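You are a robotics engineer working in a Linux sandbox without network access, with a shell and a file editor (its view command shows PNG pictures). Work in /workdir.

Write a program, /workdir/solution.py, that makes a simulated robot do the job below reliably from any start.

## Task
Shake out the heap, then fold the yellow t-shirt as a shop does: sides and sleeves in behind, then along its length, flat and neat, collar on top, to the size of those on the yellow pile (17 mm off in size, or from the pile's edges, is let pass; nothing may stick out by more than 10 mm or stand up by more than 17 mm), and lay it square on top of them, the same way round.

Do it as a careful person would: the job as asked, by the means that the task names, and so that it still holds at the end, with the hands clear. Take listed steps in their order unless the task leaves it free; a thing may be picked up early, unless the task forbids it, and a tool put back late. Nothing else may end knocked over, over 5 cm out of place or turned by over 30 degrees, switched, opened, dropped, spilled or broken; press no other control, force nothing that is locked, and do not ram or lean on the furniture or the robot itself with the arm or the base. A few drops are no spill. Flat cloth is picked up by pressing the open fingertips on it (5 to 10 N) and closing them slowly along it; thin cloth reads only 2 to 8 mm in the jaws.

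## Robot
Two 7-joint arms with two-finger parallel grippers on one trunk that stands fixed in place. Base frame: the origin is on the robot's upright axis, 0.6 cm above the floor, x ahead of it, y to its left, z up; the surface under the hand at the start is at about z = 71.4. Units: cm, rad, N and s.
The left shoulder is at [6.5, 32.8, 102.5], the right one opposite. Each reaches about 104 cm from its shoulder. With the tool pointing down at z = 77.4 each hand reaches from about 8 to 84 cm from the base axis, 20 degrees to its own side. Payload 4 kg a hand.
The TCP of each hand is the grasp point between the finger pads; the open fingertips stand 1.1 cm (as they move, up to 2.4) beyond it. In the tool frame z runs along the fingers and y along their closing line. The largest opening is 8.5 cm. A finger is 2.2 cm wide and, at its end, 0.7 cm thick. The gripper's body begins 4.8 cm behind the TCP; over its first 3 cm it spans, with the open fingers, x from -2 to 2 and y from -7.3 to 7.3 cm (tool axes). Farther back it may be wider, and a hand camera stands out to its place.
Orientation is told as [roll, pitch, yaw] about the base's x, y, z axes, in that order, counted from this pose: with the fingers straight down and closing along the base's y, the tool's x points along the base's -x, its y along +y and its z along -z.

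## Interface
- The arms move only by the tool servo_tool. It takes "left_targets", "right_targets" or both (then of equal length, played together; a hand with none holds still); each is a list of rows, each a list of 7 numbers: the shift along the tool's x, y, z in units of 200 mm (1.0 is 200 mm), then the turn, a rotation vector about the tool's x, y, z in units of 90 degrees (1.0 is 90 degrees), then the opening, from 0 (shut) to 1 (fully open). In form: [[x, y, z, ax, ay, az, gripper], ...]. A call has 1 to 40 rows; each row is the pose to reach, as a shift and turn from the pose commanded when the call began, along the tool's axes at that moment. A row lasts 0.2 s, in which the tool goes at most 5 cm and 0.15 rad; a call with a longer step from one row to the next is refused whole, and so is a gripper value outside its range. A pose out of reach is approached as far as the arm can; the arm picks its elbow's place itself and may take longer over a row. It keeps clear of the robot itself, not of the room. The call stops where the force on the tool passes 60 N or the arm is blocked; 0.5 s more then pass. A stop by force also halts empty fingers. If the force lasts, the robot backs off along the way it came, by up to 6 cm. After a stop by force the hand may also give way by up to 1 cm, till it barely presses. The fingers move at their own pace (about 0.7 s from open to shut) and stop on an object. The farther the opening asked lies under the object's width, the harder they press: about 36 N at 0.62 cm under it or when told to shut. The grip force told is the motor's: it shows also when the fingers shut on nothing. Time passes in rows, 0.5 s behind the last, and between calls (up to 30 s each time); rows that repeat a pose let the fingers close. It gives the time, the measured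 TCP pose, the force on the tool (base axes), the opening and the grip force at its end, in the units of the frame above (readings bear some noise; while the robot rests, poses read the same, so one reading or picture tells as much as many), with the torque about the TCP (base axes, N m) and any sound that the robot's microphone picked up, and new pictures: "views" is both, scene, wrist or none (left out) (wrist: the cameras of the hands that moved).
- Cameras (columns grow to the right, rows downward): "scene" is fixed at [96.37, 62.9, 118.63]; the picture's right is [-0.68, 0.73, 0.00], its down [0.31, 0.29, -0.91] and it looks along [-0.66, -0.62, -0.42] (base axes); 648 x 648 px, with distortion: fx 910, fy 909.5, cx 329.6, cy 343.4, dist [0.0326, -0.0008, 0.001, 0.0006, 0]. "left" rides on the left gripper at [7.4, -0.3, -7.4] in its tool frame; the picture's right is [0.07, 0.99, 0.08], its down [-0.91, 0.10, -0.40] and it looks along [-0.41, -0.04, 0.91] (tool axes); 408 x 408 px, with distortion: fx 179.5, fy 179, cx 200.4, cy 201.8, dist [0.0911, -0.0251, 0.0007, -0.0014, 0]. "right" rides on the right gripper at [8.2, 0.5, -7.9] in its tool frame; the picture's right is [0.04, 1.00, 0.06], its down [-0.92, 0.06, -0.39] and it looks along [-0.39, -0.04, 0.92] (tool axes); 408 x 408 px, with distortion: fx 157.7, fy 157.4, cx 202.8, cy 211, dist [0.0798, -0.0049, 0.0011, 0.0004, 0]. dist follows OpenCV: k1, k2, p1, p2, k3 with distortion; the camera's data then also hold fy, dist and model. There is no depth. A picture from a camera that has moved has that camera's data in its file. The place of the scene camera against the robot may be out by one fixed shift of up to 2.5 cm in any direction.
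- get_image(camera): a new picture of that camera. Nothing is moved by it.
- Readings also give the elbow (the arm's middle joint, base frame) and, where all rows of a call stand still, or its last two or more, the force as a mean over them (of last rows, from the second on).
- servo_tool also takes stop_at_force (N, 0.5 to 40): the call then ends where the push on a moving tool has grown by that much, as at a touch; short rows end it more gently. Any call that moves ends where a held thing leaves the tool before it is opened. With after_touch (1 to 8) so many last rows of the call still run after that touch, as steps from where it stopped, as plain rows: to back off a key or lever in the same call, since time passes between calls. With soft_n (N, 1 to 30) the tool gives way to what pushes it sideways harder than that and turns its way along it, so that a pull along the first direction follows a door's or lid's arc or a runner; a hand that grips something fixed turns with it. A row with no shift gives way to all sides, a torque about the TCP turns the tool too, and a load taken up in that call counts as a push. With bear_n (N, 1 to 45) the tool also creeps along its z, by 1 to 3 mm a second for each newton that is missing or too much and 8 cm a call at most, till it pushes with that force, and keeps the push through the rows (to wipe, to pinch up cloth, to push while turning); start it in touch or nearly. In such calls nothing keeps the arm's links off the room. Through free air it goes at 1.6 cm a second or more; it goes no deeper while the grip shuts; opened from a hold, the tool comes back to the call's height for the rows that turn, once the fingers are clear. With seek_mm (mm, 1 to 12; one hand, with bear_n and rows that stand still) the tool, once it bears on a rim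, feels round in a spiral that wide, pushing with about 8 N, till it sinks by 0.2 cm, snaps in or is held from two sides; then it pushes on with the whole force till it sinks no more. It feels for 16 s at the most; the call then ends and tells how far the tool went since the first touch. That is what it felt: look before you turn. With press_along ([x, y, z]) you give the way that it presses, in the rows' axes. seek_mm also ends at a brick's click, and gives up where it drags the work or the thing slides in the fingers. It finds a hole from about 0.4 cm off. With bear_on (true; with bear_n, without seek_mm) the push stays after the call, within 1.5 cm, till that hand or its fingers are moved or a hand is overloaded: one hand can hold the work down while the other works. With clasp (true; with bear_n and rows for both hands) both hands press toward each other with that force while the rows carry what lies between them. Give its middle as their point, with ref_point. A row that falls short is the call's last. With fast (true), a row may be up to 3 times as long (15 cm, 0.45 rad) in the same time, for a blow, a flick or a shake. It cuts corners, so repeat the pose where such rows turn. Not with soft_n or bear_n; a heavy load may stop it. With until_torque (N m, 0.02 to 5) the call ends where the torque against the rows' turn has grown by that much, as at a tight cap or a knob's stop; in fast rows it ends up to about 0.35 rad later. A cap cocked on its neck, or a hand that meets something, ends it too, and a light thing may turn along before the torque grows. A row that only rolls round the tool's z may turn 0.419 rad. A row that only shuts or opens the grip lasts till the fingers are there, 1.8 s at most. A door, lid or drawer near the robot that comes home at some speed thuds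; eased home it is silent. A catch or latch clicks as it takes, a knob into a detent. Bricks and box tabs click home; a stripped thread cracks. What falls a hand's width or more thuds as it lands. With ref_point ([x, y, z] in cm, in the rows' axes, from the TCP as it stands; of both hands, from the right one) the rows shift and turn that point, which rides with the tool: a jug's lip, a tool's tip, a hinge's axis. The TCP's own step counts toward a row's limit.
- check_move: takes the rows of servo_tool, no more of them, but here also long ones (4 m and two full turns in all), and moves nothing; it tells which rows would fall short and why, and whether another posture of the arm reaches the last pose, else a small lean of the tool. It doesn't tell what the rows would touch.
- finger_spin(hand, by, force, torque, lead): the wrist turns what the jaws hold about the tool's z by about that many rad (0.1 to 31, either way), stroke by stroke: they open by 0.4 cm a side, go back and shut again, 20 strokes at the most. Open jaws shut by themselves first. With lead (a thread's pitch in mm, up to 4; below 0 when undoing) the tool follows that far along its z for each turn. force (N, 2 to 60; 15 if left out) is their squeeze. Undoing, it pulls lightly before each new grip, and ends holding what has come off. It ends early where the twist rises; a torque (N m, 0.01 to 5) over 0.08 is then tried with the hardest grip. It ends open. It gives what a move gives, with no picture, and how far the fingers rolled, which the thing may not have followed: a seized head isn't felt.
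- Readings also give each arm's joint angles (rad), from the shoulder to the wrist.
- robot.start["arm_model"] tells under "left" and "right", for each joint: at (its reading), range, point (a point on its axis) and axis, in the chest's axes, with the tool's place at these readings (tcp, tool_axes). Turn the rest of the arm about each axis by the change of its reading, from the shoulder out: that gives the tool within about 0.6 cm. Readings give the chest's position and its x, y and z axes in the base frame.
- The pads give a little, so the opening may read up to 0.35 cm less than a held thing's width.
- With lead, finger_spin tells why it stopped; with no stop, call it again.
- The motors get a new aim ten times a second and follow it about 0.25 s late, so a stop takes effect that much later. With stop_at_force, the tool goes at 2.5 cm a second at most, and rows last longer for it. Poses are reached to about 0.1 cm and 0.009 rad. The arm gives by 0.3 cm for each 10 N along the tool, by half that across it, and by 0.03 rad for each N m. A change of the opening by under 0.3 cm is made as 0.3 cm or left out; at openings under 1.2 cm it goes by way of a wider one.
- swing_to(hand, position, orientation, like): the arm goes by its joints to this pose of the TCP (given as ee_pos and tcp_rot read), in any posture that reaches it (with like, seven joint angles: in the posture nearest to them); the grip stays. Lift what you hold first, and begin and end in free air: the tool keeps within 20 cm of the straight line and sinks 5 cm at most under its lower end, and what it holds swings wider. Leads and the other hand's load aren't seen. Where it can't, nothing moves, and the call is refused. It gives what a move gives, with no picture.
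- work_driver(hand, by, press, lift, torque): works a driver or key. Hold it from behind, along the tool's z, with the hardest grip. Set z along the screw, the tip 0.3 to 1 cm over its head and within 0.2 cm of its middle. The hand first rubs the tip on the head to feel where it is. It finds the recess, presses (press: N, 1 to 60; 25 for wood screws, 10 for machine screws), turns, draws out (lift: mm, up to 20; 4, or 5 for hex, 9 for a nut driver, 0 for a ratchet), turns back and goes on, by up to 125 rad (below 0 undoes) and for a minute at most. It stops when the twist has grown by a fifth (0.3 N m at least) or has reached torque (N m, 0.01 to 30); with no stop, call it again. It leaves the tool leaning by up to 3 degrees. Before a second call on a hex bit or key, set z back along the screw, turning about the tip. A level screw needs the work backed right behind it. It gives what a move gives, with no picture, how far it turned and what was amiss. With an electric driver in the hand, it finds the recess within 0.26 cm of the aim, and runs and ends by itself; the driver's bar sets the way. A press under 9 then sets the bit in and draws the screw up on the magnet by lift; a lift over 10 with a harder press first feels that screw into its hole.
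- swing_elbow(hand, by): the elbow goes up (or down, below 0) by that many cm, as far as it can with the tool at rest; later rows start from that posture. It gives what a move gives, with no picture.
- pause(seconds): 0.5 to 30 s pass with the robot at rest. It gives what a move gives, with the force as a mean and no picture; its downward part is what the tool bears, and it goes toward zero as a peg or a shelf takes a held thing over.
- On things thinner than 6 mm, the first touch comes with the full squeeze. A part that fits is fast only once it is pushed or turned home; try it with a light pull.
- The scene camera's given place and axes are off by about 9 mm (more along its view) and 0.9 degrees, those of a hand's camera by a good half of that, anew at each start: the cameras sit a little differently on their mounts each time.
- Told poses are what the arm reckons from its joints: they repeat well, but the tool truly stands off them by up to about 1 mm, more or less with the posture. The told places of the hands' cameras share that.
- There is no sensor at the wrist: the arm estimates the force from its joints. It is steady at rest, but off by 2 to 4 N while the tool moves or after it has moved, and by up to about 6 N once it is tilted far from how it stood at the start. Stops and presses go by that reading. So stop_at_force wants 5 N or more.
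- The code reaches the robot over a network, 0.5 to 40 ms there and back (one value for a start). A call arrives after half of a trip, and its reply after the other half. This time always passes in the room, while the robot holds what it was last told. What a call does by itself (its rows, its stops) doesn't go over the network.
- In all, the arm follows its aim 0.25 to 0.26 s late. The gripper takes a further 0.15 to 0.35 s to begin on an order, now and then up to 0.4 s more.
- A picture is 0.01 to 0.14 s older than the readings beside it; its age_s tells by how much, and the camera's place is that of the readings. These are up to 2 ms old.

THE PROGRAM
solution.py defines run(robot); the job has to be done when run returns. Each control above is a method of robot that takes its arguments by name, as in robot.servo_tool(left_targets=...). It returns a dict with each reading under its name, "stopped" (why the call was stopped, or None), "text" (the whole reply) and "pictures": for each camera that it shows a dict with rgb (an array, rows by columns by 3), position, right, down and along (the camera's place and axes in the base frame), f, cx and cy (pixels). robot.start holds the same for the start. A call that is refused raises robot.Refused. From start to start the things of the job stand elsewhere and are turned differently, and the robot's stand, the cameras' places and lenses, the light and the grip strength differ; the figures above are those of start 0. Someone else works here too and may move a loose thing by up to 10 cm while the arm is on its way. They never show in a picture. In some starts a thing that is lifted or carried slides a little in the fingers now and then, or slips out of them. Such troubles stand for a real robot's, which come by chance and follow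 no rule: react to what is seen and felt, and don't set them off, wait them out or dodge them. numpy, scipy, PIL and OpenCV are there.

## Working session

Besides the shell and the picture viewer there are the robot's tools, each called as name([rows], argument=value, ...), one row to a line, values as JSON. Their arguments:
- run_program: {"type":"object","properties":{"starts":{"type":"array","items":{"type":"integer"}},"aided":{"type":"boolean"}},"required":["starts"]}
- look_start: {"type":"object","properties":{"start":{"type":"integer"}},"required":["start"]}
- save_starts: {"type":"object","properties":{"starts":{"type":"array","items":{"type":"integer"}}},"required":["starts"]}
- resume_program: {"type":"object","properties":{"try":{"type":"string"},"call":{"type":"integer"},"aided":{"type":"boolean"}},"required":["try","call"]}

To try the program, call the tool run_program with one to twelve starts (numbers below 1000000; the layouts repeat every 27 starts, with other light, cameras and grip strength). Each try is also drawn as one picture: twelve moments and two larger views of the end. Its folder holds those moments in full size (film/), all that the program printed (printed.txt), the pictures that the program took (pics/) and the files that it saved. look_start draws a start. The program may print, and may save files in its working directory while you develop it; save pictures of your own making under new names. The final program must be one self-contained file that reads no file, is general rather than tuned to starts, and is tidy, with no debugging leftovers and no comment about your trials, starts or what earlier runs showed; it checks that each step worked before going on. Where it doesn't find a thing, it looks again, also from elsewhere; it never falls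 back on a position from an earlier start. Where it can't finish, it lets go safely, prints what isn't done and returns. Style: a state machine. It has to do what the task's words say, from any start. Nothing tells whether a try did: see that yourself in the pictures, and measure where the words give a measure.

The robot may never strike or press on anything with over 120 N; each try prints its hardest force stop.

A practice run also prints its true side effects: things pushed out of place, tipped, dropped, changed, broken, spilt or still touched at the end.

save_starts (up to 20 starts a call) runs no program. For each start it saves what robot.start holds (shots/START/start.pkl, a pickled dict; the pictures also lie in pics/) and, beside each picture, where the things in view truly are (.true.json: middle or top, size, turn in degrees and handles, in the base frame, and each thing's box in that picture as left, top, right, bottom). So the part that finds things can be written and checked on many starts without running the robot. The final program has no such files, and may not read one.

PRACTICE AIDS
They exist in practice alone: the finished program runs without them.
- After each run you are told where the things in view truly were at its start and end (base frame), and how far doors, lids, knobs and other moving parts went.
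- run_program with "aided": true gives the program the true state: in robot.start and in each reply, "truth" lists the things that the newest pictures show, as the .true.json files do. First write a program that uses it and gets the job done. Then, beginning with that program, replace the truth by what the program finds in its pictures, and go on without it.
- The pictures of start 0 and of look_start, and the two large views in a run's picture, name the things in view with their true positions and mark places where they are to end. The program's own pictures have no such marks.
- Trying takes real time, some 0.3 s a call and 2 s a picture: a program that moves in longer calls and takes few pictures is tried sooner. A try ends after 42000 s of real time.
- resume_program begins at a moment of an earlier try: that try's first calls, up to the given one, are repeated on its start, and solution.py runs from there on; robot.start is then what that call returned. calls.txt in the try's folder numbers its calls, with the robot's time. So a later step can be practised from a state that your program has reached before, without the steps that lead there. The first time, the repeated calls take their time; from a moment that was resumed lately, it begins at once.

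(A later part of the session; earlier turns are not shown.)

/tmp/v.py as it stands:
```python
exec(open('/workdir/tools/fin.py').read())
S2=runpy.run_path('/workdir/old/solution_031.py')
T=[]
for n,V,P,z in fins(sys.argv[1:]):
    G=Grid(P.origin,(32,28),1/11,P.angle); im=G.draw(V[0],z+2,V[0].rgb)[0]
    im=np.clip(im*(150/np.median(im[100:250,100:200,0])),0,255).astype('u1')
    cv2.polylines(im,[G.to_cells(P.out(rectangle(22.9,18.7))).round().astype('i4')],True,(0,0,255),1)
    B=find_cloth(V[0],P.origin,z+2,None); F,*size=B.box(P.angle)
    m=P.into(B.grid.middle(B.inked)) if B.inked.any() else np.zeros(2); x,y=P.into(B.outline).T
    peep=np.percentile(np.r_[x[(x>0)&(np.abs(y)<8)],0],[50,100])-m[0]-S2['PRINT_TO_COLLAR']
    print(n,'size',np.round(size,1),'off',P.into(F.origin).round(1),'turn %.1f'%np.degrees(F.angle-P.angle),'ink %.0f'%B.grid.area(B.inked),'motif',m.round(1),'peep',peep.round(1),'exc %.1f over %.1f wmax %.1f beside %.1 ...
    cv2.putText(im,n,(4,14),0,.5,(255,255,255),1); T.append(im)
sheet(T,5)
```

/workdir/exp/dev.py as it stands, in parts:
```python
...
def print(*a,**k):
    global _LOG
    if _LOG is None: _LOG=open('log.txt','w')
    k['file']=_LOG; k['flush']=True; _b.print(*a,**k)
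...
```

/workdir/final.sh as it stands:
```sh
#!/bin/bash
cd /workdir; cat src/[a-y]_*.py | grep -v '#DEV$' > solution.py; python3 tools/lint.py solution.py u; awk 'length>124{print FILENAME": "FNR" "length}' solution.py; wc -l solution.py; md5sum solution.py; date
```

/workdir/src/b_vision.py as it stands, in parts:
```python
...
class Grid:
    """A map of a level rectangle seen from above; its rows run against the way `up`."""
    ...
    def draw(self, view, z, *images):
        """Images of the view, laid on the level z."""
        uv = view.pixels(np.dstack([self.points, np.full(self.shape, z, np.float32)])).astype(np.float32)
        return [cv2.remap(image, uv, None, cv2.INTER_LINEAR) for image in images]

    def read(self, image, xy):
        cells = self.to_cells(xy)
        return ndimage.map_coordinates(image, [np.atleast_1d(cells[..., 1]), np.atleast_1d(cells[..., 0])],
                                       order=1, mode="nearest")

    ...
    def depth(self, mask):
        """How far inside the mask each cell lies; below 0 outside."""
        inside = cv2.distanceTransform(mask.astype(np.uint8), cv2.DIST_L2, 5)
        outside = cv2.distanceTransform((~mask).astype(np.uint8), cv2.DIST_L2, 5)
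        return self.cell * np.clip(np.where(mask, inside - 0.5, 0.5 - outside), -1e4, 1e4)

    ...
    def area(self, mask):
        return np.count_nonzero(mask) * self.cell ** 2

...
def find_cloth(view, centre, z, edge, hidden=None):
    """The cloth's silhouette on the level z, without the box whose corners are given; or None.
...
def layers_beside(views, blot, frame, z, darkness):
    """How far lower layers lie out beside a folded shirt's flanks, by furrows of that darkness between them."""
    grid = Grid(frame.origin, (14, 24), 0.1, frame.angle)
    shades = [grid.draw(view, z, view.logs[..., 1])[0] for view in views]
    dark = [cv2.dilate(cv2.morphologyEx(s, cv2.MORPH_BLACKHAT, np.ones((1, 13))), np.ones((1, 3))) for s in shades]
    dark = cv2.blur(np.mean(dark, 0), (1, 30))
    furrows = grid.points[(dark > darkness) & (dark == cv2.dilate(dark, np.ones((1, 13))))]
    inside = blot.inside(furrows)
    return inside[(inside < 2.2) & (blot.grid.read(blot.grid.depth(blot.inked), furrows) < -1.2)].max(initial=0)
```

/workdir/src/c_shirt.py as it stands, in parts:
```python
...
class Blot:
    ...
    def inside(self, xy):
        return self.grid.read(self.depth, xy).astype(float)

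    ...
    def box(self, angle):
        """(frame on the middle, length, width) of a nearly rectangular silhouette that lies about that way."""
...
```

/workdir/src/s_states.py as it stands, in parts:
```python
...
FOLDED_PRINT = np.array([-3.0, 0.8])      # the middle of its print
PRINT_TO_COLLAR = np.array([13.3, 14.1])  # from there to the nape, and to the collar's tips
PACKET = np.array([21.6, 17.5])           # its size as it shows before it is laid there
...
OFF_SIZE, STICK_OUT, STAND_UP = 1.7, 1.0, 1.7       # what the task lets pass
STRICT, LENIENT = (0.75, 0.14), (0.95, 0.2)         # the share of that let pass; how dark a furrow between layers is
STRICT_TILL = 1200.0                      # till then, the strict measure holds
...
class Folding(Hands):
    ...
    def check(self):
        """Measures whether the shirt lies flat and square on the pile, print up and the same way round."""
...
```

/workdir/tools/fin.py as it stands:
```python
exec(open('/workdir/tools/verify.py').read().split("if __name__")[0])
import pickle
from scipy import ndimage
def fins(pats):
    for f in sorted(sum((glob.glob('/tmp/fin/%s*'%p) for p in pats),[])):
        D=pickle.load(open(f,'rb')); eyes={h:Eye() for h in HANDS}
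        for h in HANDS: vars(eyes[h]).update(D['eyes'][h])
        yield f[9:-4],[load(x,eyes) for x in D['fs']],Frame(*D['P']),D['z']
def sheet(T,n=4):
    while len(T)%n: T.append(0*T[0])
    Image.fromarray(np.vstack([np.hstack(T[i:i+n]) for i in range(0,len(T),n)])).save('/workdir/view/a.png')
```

View /workdir/view/a.png

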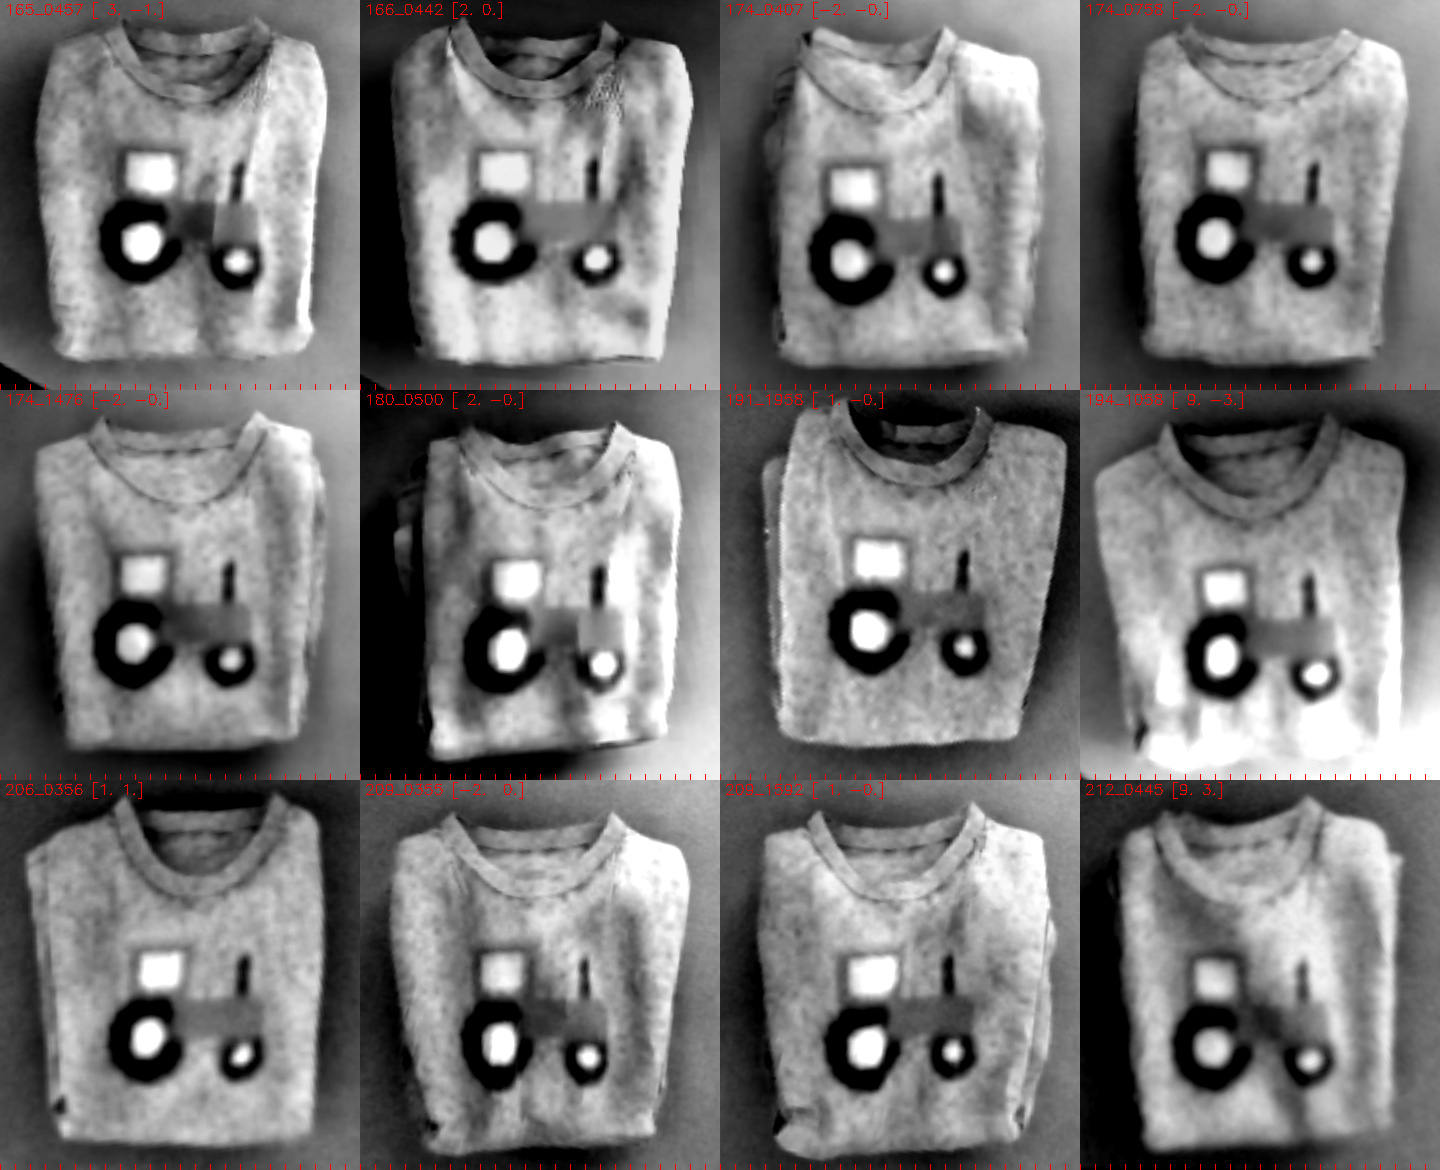

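```bash
cd /workdir && cat > /tmp/fur.py <<'E'
exec(open('/workdir/tools/fin.py').read())
R=[]
for n,V,P,z in fins(['1','2']):
    blot=find_cloth(V[0],P.origin,z+2,None)
    if blot is None or blot.grid.area(blot.inked)<35: continue
    frame,*size=blot.box(P.angle)
    grid = Grid(frame.origin, (14, 24), 0.1, frame.angle)
    shades = [grid.draw(view, z+2.8, view.logs[..., 1])[0] for view in V]
    pts=grid.points.reshape(-1,2); ins=blot.inside(pts).reshape(shades[0].shape); plain=(blot.grid.read(blot.grid.depth(blot.inked), pts) < -1.2).reshape(ins.shape)
    o=[n]
    for w in (13,9):
      dark = [cv2.dilate(cv2.morphologyEx(s, cv2.MORPH_BLACKHAT, np.ones((1, w))), np.ones((1, 3))) for s in shades]
      dark = cv2.blur(np.mean(dark, 0), (1, 30))
      pk=(dark == cv2.dilate(dark, np.ones((1, 13))))&plain&(ins<2.2)&(ins>.75)
      top=plain&(ins>2.2)
      m=dark[pk].max(initial=0); at=ins[pk][dark[pk].argmax()] if pk.any() else 0
      o+=[m,at,np.median(dark[top])]
    o+=[np.subtract(*np.percentile(shades[0][top],[90,10]))]
    R.append(o)
for o in sorted(R,key=lambda o:-o[1])[:32]: print(o[0],'w13 %.3f at %.1f med %.3f | w9 %.3f at %.1f med %.3f | spread %.2f'%tuple(o[1:]),' ratio %.2f %.2f'%(o[1]/o[7],o[4]/o[6]))
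print(np.percentile([o[7] for o in R],[0,10,50,90,100]))
E
python3 /tmp/fur.py
```

```text
180_0500 w13 0.402 at 1.8 med 0.012 | w9 0.293 at 1.8 med 0.006 | spread 0.43  ratio 0.93 46.20
209_1280 w13 0.240 at 0.9 med 0.018 | w9 0.184 at 0.9 med 0.011 | spread 0.24  ratio 1.01 16.52
208_0854 w13 0.172 at 1.2 med 0.021 | w9 0.135 at 1.2 med 0.014 | spread 0.27  ratio 0.63 9.62
174_1070 w13 0.147 at 0.8 med 0.015 | w9 0.110 at 0.8 med 0.009 | spread 0.18  ratio 0.82 11.86
209_0778 w13 0.144 at 0.8 med 0.016 | w9 0.138 at 0.8 med 0.010 | spread 0.25  ratio 0.57 13.74
209_1592 w13 0.128 at 1.0 med 0.016 | w9 0.098 at 1.0 med 0.010 | spread 0.29  ratio 0.44 9.43
209_0355 w13 0.127 at 2.2 med 0.014 | w9 0.068 at 2.2 med 0.009 | spread 0.32  ratio 0.39 7.40
165_0457 w13 0.109 at 1.5 med 0.015 | w9 0.049 at 1.3 med 0.009 | spread 0.31  ratio 0.35 5.29
191_1958 w13 0.108 at 0.8 med 0.023 | w9 0.075 at 1.3 med 0.015 | spread 0.16  ratio 0.66 4.90
194_1058 w13 0.106 at 0.9 med 0.014 | w9 0.079 at 0.9 med 0.008 | spread 0.30  ratio 0.35 9.65
174_0407 w13 0.102 at 0.9 med 0.016 | w9 0.065 at 0.9 med 0.010 | spread 0.31  ratio 0.32 6.48
212_0445 w13 0.100 at 1.9 med 0.005 | w9 0.052 at 1.9 med 0.002 | spread 0.38  ratio 0.26 24.07
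166_0442 w13 0.099 at 1.8 med 0.021 | w9 0.048 at 1.8 med 0.011 | spread 0.36  ratio 0.28 4.41
206_0356 w13 0.095 at 1.2 med 0.015 | w9 0.080 at 1.2 med 0.010 | spread 0.20  ratio 0.47 7.99
174_1476 w13 0.094 at 2.2 med 0.018 | w9 0.058 at 0.8 med 0.010 | spread 0.23  ratio 0.41 5.61
174_0758 w13 0.094 at 1.9 med 0.014 | w9 0.054 at 1.9 med 0.010 | spread 0.16  ratio 0.59 5.63
177_0504 w13 0.090 at 0.8 med 0.014 | w9 0.083 at 0.8 med 0.007 | spread 0.35  ratio 0.26 11.43
163_0343 w13 0.086 at 2.0 med 0.013 | w9 0.057 at 2.0 med 0.008 | spread 0.30  ratio 0.29 6.77
186_0354 w13 0.083 at 1.8 med 0.007 | w9 0.047 at 1.6 med 0.004 | spread 0.36  ratio 0.23 13.20
166_0821 w13 0.082 at 1.6 med 0.015 | w9 0.053 at 1.2 med 0.009 | spread 0.41  ratio 0.20 5.97
169_0431 w13 0.081 at 1.5 med 0.014 | w9 0.036 at 1.5 med 0.008 | spread 0.26  ratio 0.30 4.36
212_0797 w13 0.074 at 2.1 med 0.009 | w9 0.038 at 2.1 med 0.005 | spread 0.26  ratio 0.29 8.18
173_0600 w13 0.072 at 2.1 med 0.011 | w9 0.054 at 1.7 med 0.008 | spread 0.31  ratio 0.23 6.96
208_1725 w13 0.063 at 2.1 med 0.024 | w9 0.047 at 2.1 med 0.016 | spread 0.23  ratio 0.28 2.99
171_0306 w13 0.062 at 1.9 med 0.020 | w9 0.048 at 1.9 med 0.013 | spread 0.43  ratio 0.14 3.55
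200_0437 w13 0.060 at 1.9 med 0.011 | w9 0.034 at 1.9 med 0.006 | spread 0.38  ratio 0.16 5.66
187_0387 w13 0.059 at 2.0 med 0.008 | w9 0.045 at 1.8 med 0.004 | spread 0.31  ratio 0.19 10.51
201_0430 w13 0.058 at 1.8 med 0.023 | w9 0.046 at 2.1 med 0.016 | spread 0.22  ratio 0.26 2.91
176_0728 w13 0.058 at 2.1 med 0.018 | w9 0.032 at 2.2 med 0.011 | spread 0.18  ratio 0.33 3.02
196_0488 w13 0.058 at 2.1 med 0.011 | w9 0.026 at 2.1 med 0.006 | spread 0.26  ratio 0.22 4.33
207_1605 w13 0.057 at 1.1 med 0.025 | w9 0.046 at 1.1 med 0.017 | spread 0.20  ratio 0.28 2.71
191_2501 w13 0.057 at 1.1 med 0.024 | w9 0.039 at 2.2 med 0.015 | spread 0.21  ratio 0.27 2.56
[0.15630131 0.17337411 0.23447425 0.35024067 0.43122187]
```

```bash
cd /workdir && sed -i 's/for w in (13,9)/for w in (9,7)/; s/w13 /w9_ /; s/| w9 /| w7 /' /tmp/fur.py && python3 /tmp/fur.py | head -22; python3 /tmp/v.py 1 2 > /tmp/all.txt; python3 - <<'E'
import re
L=[]
for l in open('/tmp/all.txt'):
    p=re.search(r'peep \[(.*?)\]',l).group(1).split(); L.append((float(p[1]),l.strip()))
for p,l in sorted(L)[::-1][:20]: print(l)
import os
os.system('python3 /tmp/v.py '+' '.join(l[:8] for p,l in sorted(L)[::-1][:15])+' >/dev/null')
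E
```

```text
180_0500 w9_ 0.293 at 1.8 med 0.006 | w7 0.196 at 1.8 med 0.004 | spread 0.43  ratio 0.68 45.70
209_1280 w9_ 0.184 at 0.9 med 0.011 | w7 0.131 at 0.9 med 0.008 | spread 0.24  ratio 0.78 17.35
209_0778 w9_ 0.138 at 0.8 med 0.010 | w7 0.121 at 0.8 med 0.007 | spread 0.25  ratio 0.54 17.06
208_0854 w9_ 0.135 at 1.2 med 0.014 | w7 0.097 at 1.2 med 0.010 | spread 0.27  ratio 0.50 9.71
174_1070 w9_ 0.110 at 0.8 med 0.009 | w7 0.080 at 0.8 med 0.006 | spread 0.18  ratio 0.61 13.25
209_1592 w9_ 0.098 at 1.0 med 0.010 | w7 0.072 at 1.0 med 0.008 | spread 0.29  ratio 0.34 9.55
177_0504 w9_ 0.083 at 0.8 med 0.007 | w7 0.063 at 0.8 med 0.004 | spread 0.35  ratio 0.24 14.20
206_0356 w9_ 0.080 at 1.2 med 0.010 | w7 0.059 at 1.2 med 0.007 | spread 0.20  ratio 0.40 8.97
194_1058 w9_ 0.079 at 0.9 med 0.008 | w7 0.053 at 0.9 med 0.005 | spread 0.30  ratio 0.26 9.94
191_1958 w9_ 0.075 at 1.3 med 0.015 | w7 0.054 at 0.8 med 0.010 | spread 0.16  ratio 0.46 5.24
209_0355 w9_ 0.068 at 2.2 med 0.009 | w7 0.042 at 2.2 med 0.007 | spread 0.32  ratio 0.21 6.40
174_0407 w9_ 0.065 at 0.9 med 0.010 | w7 0.045 at 1.0 med 0.007 | spread 0.31  ratio 0.21 6.67
174_1476 w9_ 0.058 at 0.8 med 0.010 | w7 0.048 at 0.8 med 0.007 | spread 0.23  ratio 0.25 7.07
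163_0343 w9_ 0.057 at 2.0 med 0.008 | w7 0.039 at 2.0 med 0.006 | spread 0.30  ratio 0.19 6.64
174_0758 w9_ 0.054 at 1.9 med 0.010 | w7 0.035 at 1.9 med 0.006 | spread 0.16  ratio 0.34 5.57
173_0600 w9_ 0.054 at 1.7 med 0.008 | w7 0.038 at 1.8 med 0.006 | spread 0.31  ratio 0.17 6.53
166_0821 w9_ 0.053 at 1.2 med 0.009 | w7 0.034 at 1.2 med 0.006 | spread 0.41  ratio 0.13 5.57
212_0445 w9_ 0.052 at 1.9 med 0.002 | w7 0.031 at 1.9 med 0.001 | spread 0.38  ratio 0.13 21.23
165_0457 w9_ 0.049 at 1.3 med 0.009 | w7 0.038 at 1.3 med 0.006 | spread 0.31  ratio 0.16 6.40
166_0442 w9_ 0.048 at 1.8 med 0.011 | w7 0.026 at 1.7 med 0.007 | spread 0.36  ratio 0.13 3.62
171_0306 w9_ 0.048 at 1.9 med 0.013 | w7 0.037 at 1.1 med 0.009 | spread 0.43  ratio 0.11 3.94
208_1725 w9_ 0.047 at 2.1 med 0.016 | w7 0.034 at 2.1 med 0.010 | spread 0.23  ratio 0.21 3.26
167_0386 size [23.2 18.1] off [-0.4  0.3] turn 3.8 ink 59 motif [-5.7  0.1] peep [2.6 2.6] exc 0.7 over 0.9 wmax 19.4 beside 0.0/0.0
188_0899 size [23.7 19.4] off [ 0.2 -0. ] turn 1.4 ink 50 motif [-3.7  0.5] peep [1.3 1.8] exc 0.5 over 0.9 wmax 20.3 beside 0.0/0.0
203_0323 size [24.6 18.4] off [ 0.5 -0.1] turn -0.0 ink 53 motif [-2.4  1.5] peep [0.5 1.1] exc 0.4 over 1.4 wmax 19.2 beside 3.2/0.0
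212_0445 size [23.4 18.3] off [-0.1  0.3] turn 1.9 ink 53 motif [-3.4  1. ] peep [0.5 1. ] exc 0.7 over 0.8 wmax 19.6 beside 0.0/0.0
213_0430 size [22.7 17.9] off [-0.  -0.6] turn -3.3 ink 56 motif [-3.6  0.5] peep [0.5 0.9] exc 0.6 over 1.0 wmax 18.9 beside 0.0/0.0
195_0321 size [23.2 18.4] off [0.1 0.3] turn -0.3 ink 59 motif [-3.3  0.9] peep [0.4 0.9] exc 0.5 over 0.6 wmax 19.4 beside 0.0/0.0
188_0574 size [23.5 19.2] off [ 0.1 -0.3] turn -0.3 ink 52 motif [-3.1  0.2] peep [0.5 0.9] exc 0.7 over 1.3 wmax 20.6 beside 0.0/0.0
179_0357 size [23.4 18.6] off [0.4 0.1] turn 1.5 ink 67 motif [-2.6 -0. ] peep [0.1 0.7] exc 0.6 over 0.8 wmax 19.6 beside 0.0/0.0
213_1122 size [22.8 18.4] off [ 0.2 -0.3] turn 1.6 ink 57 motif [-2.8 -0.4] peep [0.1 0.6] exc 0.4 over 0.4 wmax 19.1 beside 0.0/0.0
194_1058 size [23.1 19.3] off [-0.4  0.4] turn 3.8 ink 59 motif [-3.3  0.3] peep [0.2 0.6] exc 0.8 over 1.7 wmax 20.7 beside 0.0/0.0
194_0588 size [23.5 18.8] off [-0.8  0.4] turn 0.2 ink 58 motif [-3.7  0.5] peep [0.4 0.6] exc 0.9 over 1.2 wmax 20.3 beside 0.0/0.0
178_0410 size [23.1 18.4] off [0.4 0.1] turn 2.9 ink 62 motif [-2.5 -0. ] peep [0.1 0.6] exc 0.6 over 0.8 wmax 19.5 beside 0.0/0.0
221_0316 size [22.5 18.4] off [-0.4  0.5] turn 3.8 ink 62 motif [-3.3  0.7] peep [0.3 0.5] exc 0.7 over 1.3 wmax 19.7 beside 0.0/0.0
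212_0797 size [23.3 18.8] off [-0.1  0.3] turn 0.7 ink 54 motif [-3.   0.8] peep [-0.1  0.5] exc 0.3 over 0.7 wmax 19.4 beside 0.0/0.0
207_0680 size [23.3 18.8] off [0.1 0.2] turn -0.4 ink 59 motif [-2.9  0.4] peep [0.1 0.5] exc 0.6 over 0.7 wmax 20.0 beside 0.0/0.0
206_0356 size [23.4 18.6] off [0.2 0. ] turn 1.7 ink 55 motif [-2.6 -0.2] peep [0.4 0.5] exc 0.7 over 0.9 wmax 19.9 beside 0.0/0.0
182_0728 size [22.6 17.4] off [-0.7  0.3] turn -1.4 ink 65 motif [-3.8  1.3] peep [-0.1  0.5] exc 0.3 over 0.4 wmax 18.0 beside 0.0/0.0
192_0377 size [22.8 18.8] off [-0.2  0. ] turn 0.9 ink 62 motif [-3.3  0.7] peep [0.2 0.4] exc 0.6 over 0.8 wmax 20.0 beside 0.0/0.0
188_1378 size [23.5 18.5] off [ 0.4 -0.4] turn -4.0 ink 48 motif [-2.7  0.2] peep [0.4 0.4] exc 0.7 over 1.4 wmax 19.7 beside 0.0/0.0
184_0443 size [23.6 18.3] off [ 0.  -0.3] turn -0.7 ink 54 motif [-2.6 -0. ] peep [0.  0.4] exc 0.5 over 0.6 wmax 19.2 beside 0.0/0.0
```

View /workdir/view/a.png

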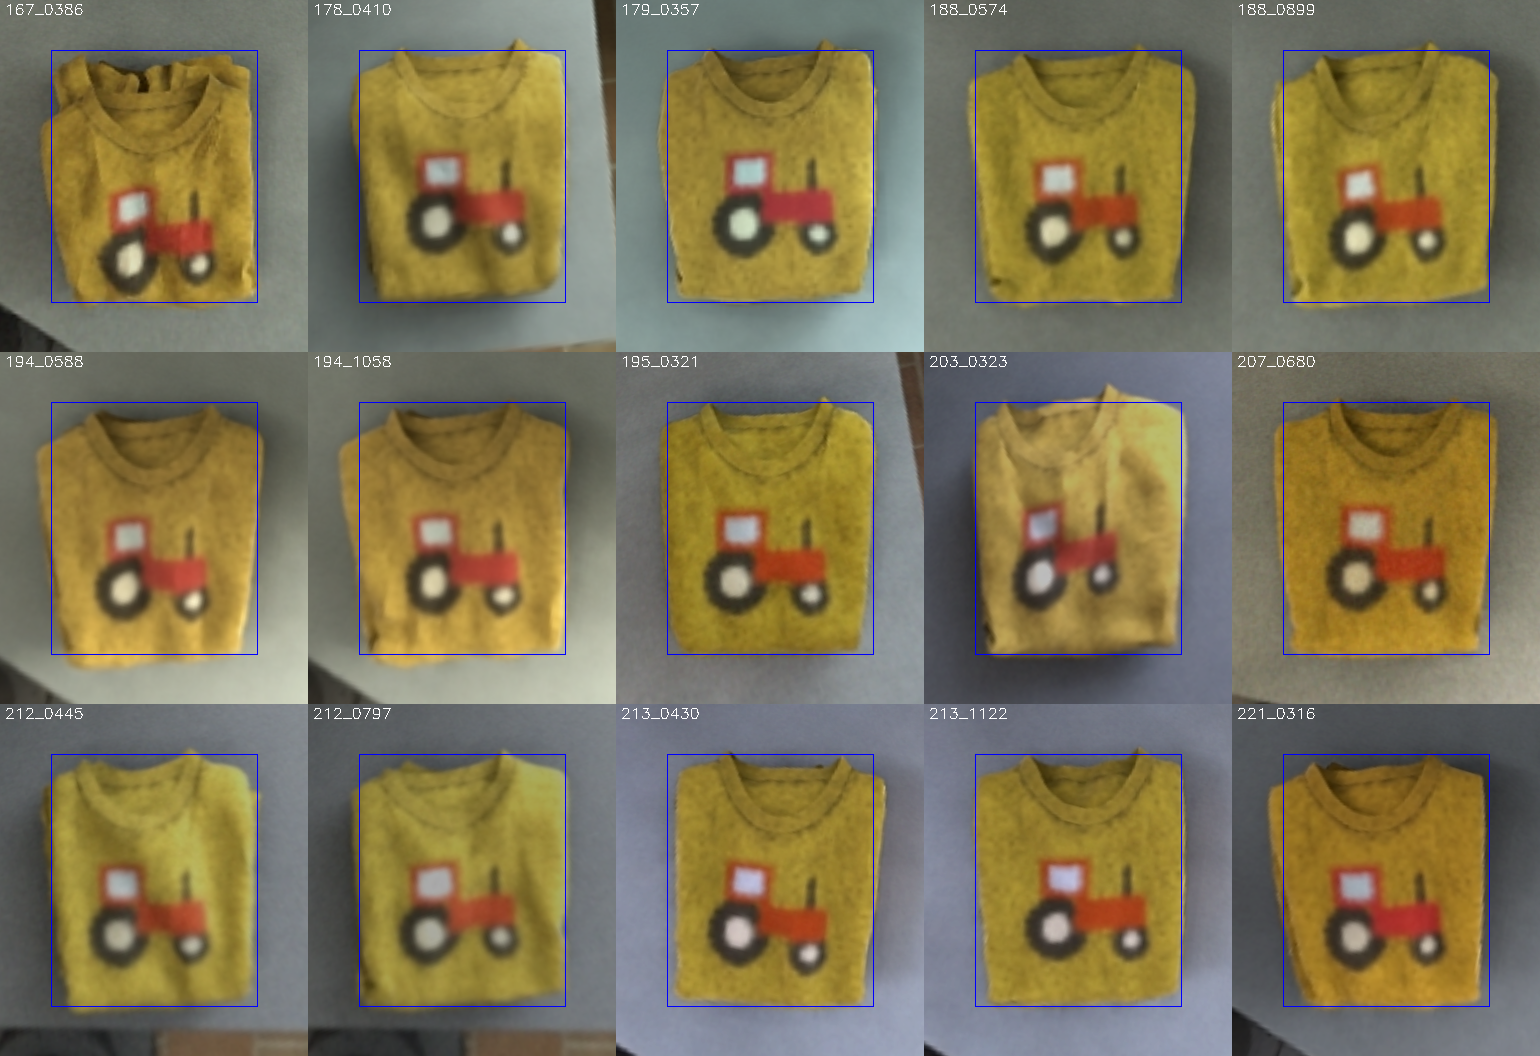

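```bash
cd /workdir && grep -n "def work" -A32 solution.py && python3 - <<'E'
def rep(f,a,b):
    s=open(f).read(); assert s.count(a)==1,(f,a); open(f,'w').write(s.replace(a,b))
rep('src/b_vision.py','cv2.MORPH_BLACKHAT, np.ones((1, 13)))','cv2.MORPH_BLACKHAT, np.ones((1, 7)))')
rep('src/s_states.py','(0.75, 0.14), (0.95, 0.2)         #','(0.75, 0.05), (0.95, 0.08)        #')
rep('src/s_states.py','np.array([13.3, 14.1])','np.array([13.4, 14.5])')
E
./final.sh; diff solution.py old/solution_032.py; awk 'length>120' solution.py; cat > /tmp/acc.py <<'E'
exec(open('/workdir/tools/fin.py').read())
import io,contextlib,types
def verdict(S,V,P,z):
    F=S['Folding']; j=F.__new__(F); j.pile=S['Frame'](P.origin,P.angle); j.pile_z=z; j.table=types.SimpleNamespace(edge=None); j.look_closely=lambda o:V; j.reading={'time':0}
    b=io.StringIO()
    with contextlib.redirect_stdout(b): r=j.check().__name__
    return r,b.getvalue().strip()
A,B=runpy.run_path('/workdir/old/solution_032.py'),runpy.run_path('/workdir/solution.py')
for S in (A,B): S['Folding'].check.__globals__['find_cloth']=lambda v,o,z,e: find_cloth(v,o,z,None)
c=[0,0,0]
for n,V,P,z in fins(['1','2']):
    a,b=verdict(A,V,P,z),verdict(B,V,P,z); c[0]+=1; c[1]+=a[0]=='finish'; c[2]+=b[0]=='finish'
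    if a[0]!=b[0]: print(n,a[0],'->',*b)
print(c)
E
python3 /tmp/acc.py
```

```text
1240:    def work(self, state):
1241-        """Runs the states; after a step that fails, the shirt is put down and looked at anew."""
1242-        beginnings = (self.pick_up, self.pick_up_by_cuff, self.pick_up_by_sleeve, self.lift_by_tips, self.take_back)
1243-        while state:
1244-            print(f"{self.reading['time']:5.0f} s: {state.__name__}")
1245-            try:
1246-                state = state()
1247-            except Exception as trouble:
1248-                print(f"         {trouble}")
1249-                self.troubles += 1
1250-                if state == self.finish:
1251-                    return
1252-                state = self.finish if self.troubles > MOST_TROUBLES else self.recover if self.place else self.survey
1253-            if state in beginnings and self.reading["time"] > LAST_BEGINNING:
1254-                state = self.finish
1255-
1256-    # -- seeing the cloth
1257-
1258-    def look(self, xy=None, span=54.0, height=0.3, hand=None, park=True):
1259-        """Finds the cloth in a picture that takes in so much of the table round a place."""
1260-        xy = self.place.out((21, 0)) if xy is None else xy
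1261-        near = self.nearer_hand(xy)
1262-        for h, wider in ((hand, 0), (hand, 8)) if hand else ((near, 0), (other(near), 0), (near, 10)):
1263-            turn = np.clip(wrap(self.table.edge.angle - self.arm[h].bearing(xy)), -0.6, 0.6)
1264-            view = self.overlook(h, xy, span + wider, turn, park)
1265-            if view is None:
1266-                continue
1267-            self.follow_pile(view, 2.5)
1268-            pile = np.c_[np.tile(self.pile.out(rectangle(24, 20)), (2, 1)), [self.z] * 4 + [self.pile_z + 3] * 4]
1269-            self.blot = find_cloth(view, self.centre, self.z + height, self.table.edge, pile)
1270-            if self.blot:
1271-                return self.blot
1272-        raise Trouble("the shirt wasn't seen")
unused ARMPIT
unused CUFF
unused LEAN_Y
unused NECK
unused SHOULDER
unused X
1708 solution.py
9844e3b2b65869541378bd4fab126e72  solution.py
632c632
<     dark = [cv2.dilate(cv2.morphologyEx(s, cv2.MORPH_BLACKHAT, np.ones((1, 7))), np.ones((1, 3))) for s in shades]
---
>     dark = [cv2.dilate(cv2.morphologyEx(s, cv2.MORPH_BLACKHAT, np.ones((1, 13))), np.ones((1, 3))) for s in shades]
1196c1196
< PRINT_TO_COLLAR = np.array([13.4, 14.5])  # from there to the nape, and to the collar's tips
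---
> PRINT_TO_COLLAR = np.array([13.3, 14.1])  # from there to the nape, and to the collar's tips
1204c1204
< STRICT, LENIENT = (0.75, 0.05), (0.95, 0.08)        # the share of that let pass; how dark a furrow between layers is
---
> STRICT, LENIENT = (0.75, 0.14), (0.95, 0.2)         # the share of that let pass; how dark a furrow between layers is
177_0504 finish -> take_back 23.1 x 19.0 cm, 0.5 over the pile's edges, sticks out by 0.8, stands up by 0.7
195_0321 take_back -> finish 23.2 x 18.4 cm, 0.6 over the pile's edges, sticks out by 0.5, stands up by 0.4
206_0356 finish -> take_back 23.4 x 18.6 cm, 0.9 over the pile's edges, sticks out by 1.2, stands up by 0.9
209_1592 finish -> take_back 23.7 x 19.0 cm, 1.0 over the pile's edges, sticks out by 1.1, stands up by 1.1
212_0445 take_back -> finish 23.4 x 18.3 cm, 0.8 over the pile's edges, sticks out by 0.7, stands up by 1.1
213_0430 take_back -> finish 22.7 x 17.9 cm, 1.0 over the pile's edges, sticks out by 0.6, stands up by 0.9
[73, 36, 36]
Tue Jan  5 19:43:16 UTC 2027
```

```bash
cd /workdir && cp solution.py old/solution_034.py && cp -r src old/v28 && ls runs | grep -E "start(243|244|247|250|251|253|255|256|258|261|263|268)$"; md5sum solution.py
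```

```text
9844e3b2b65869541378bd4fab126e72  solution.py
```

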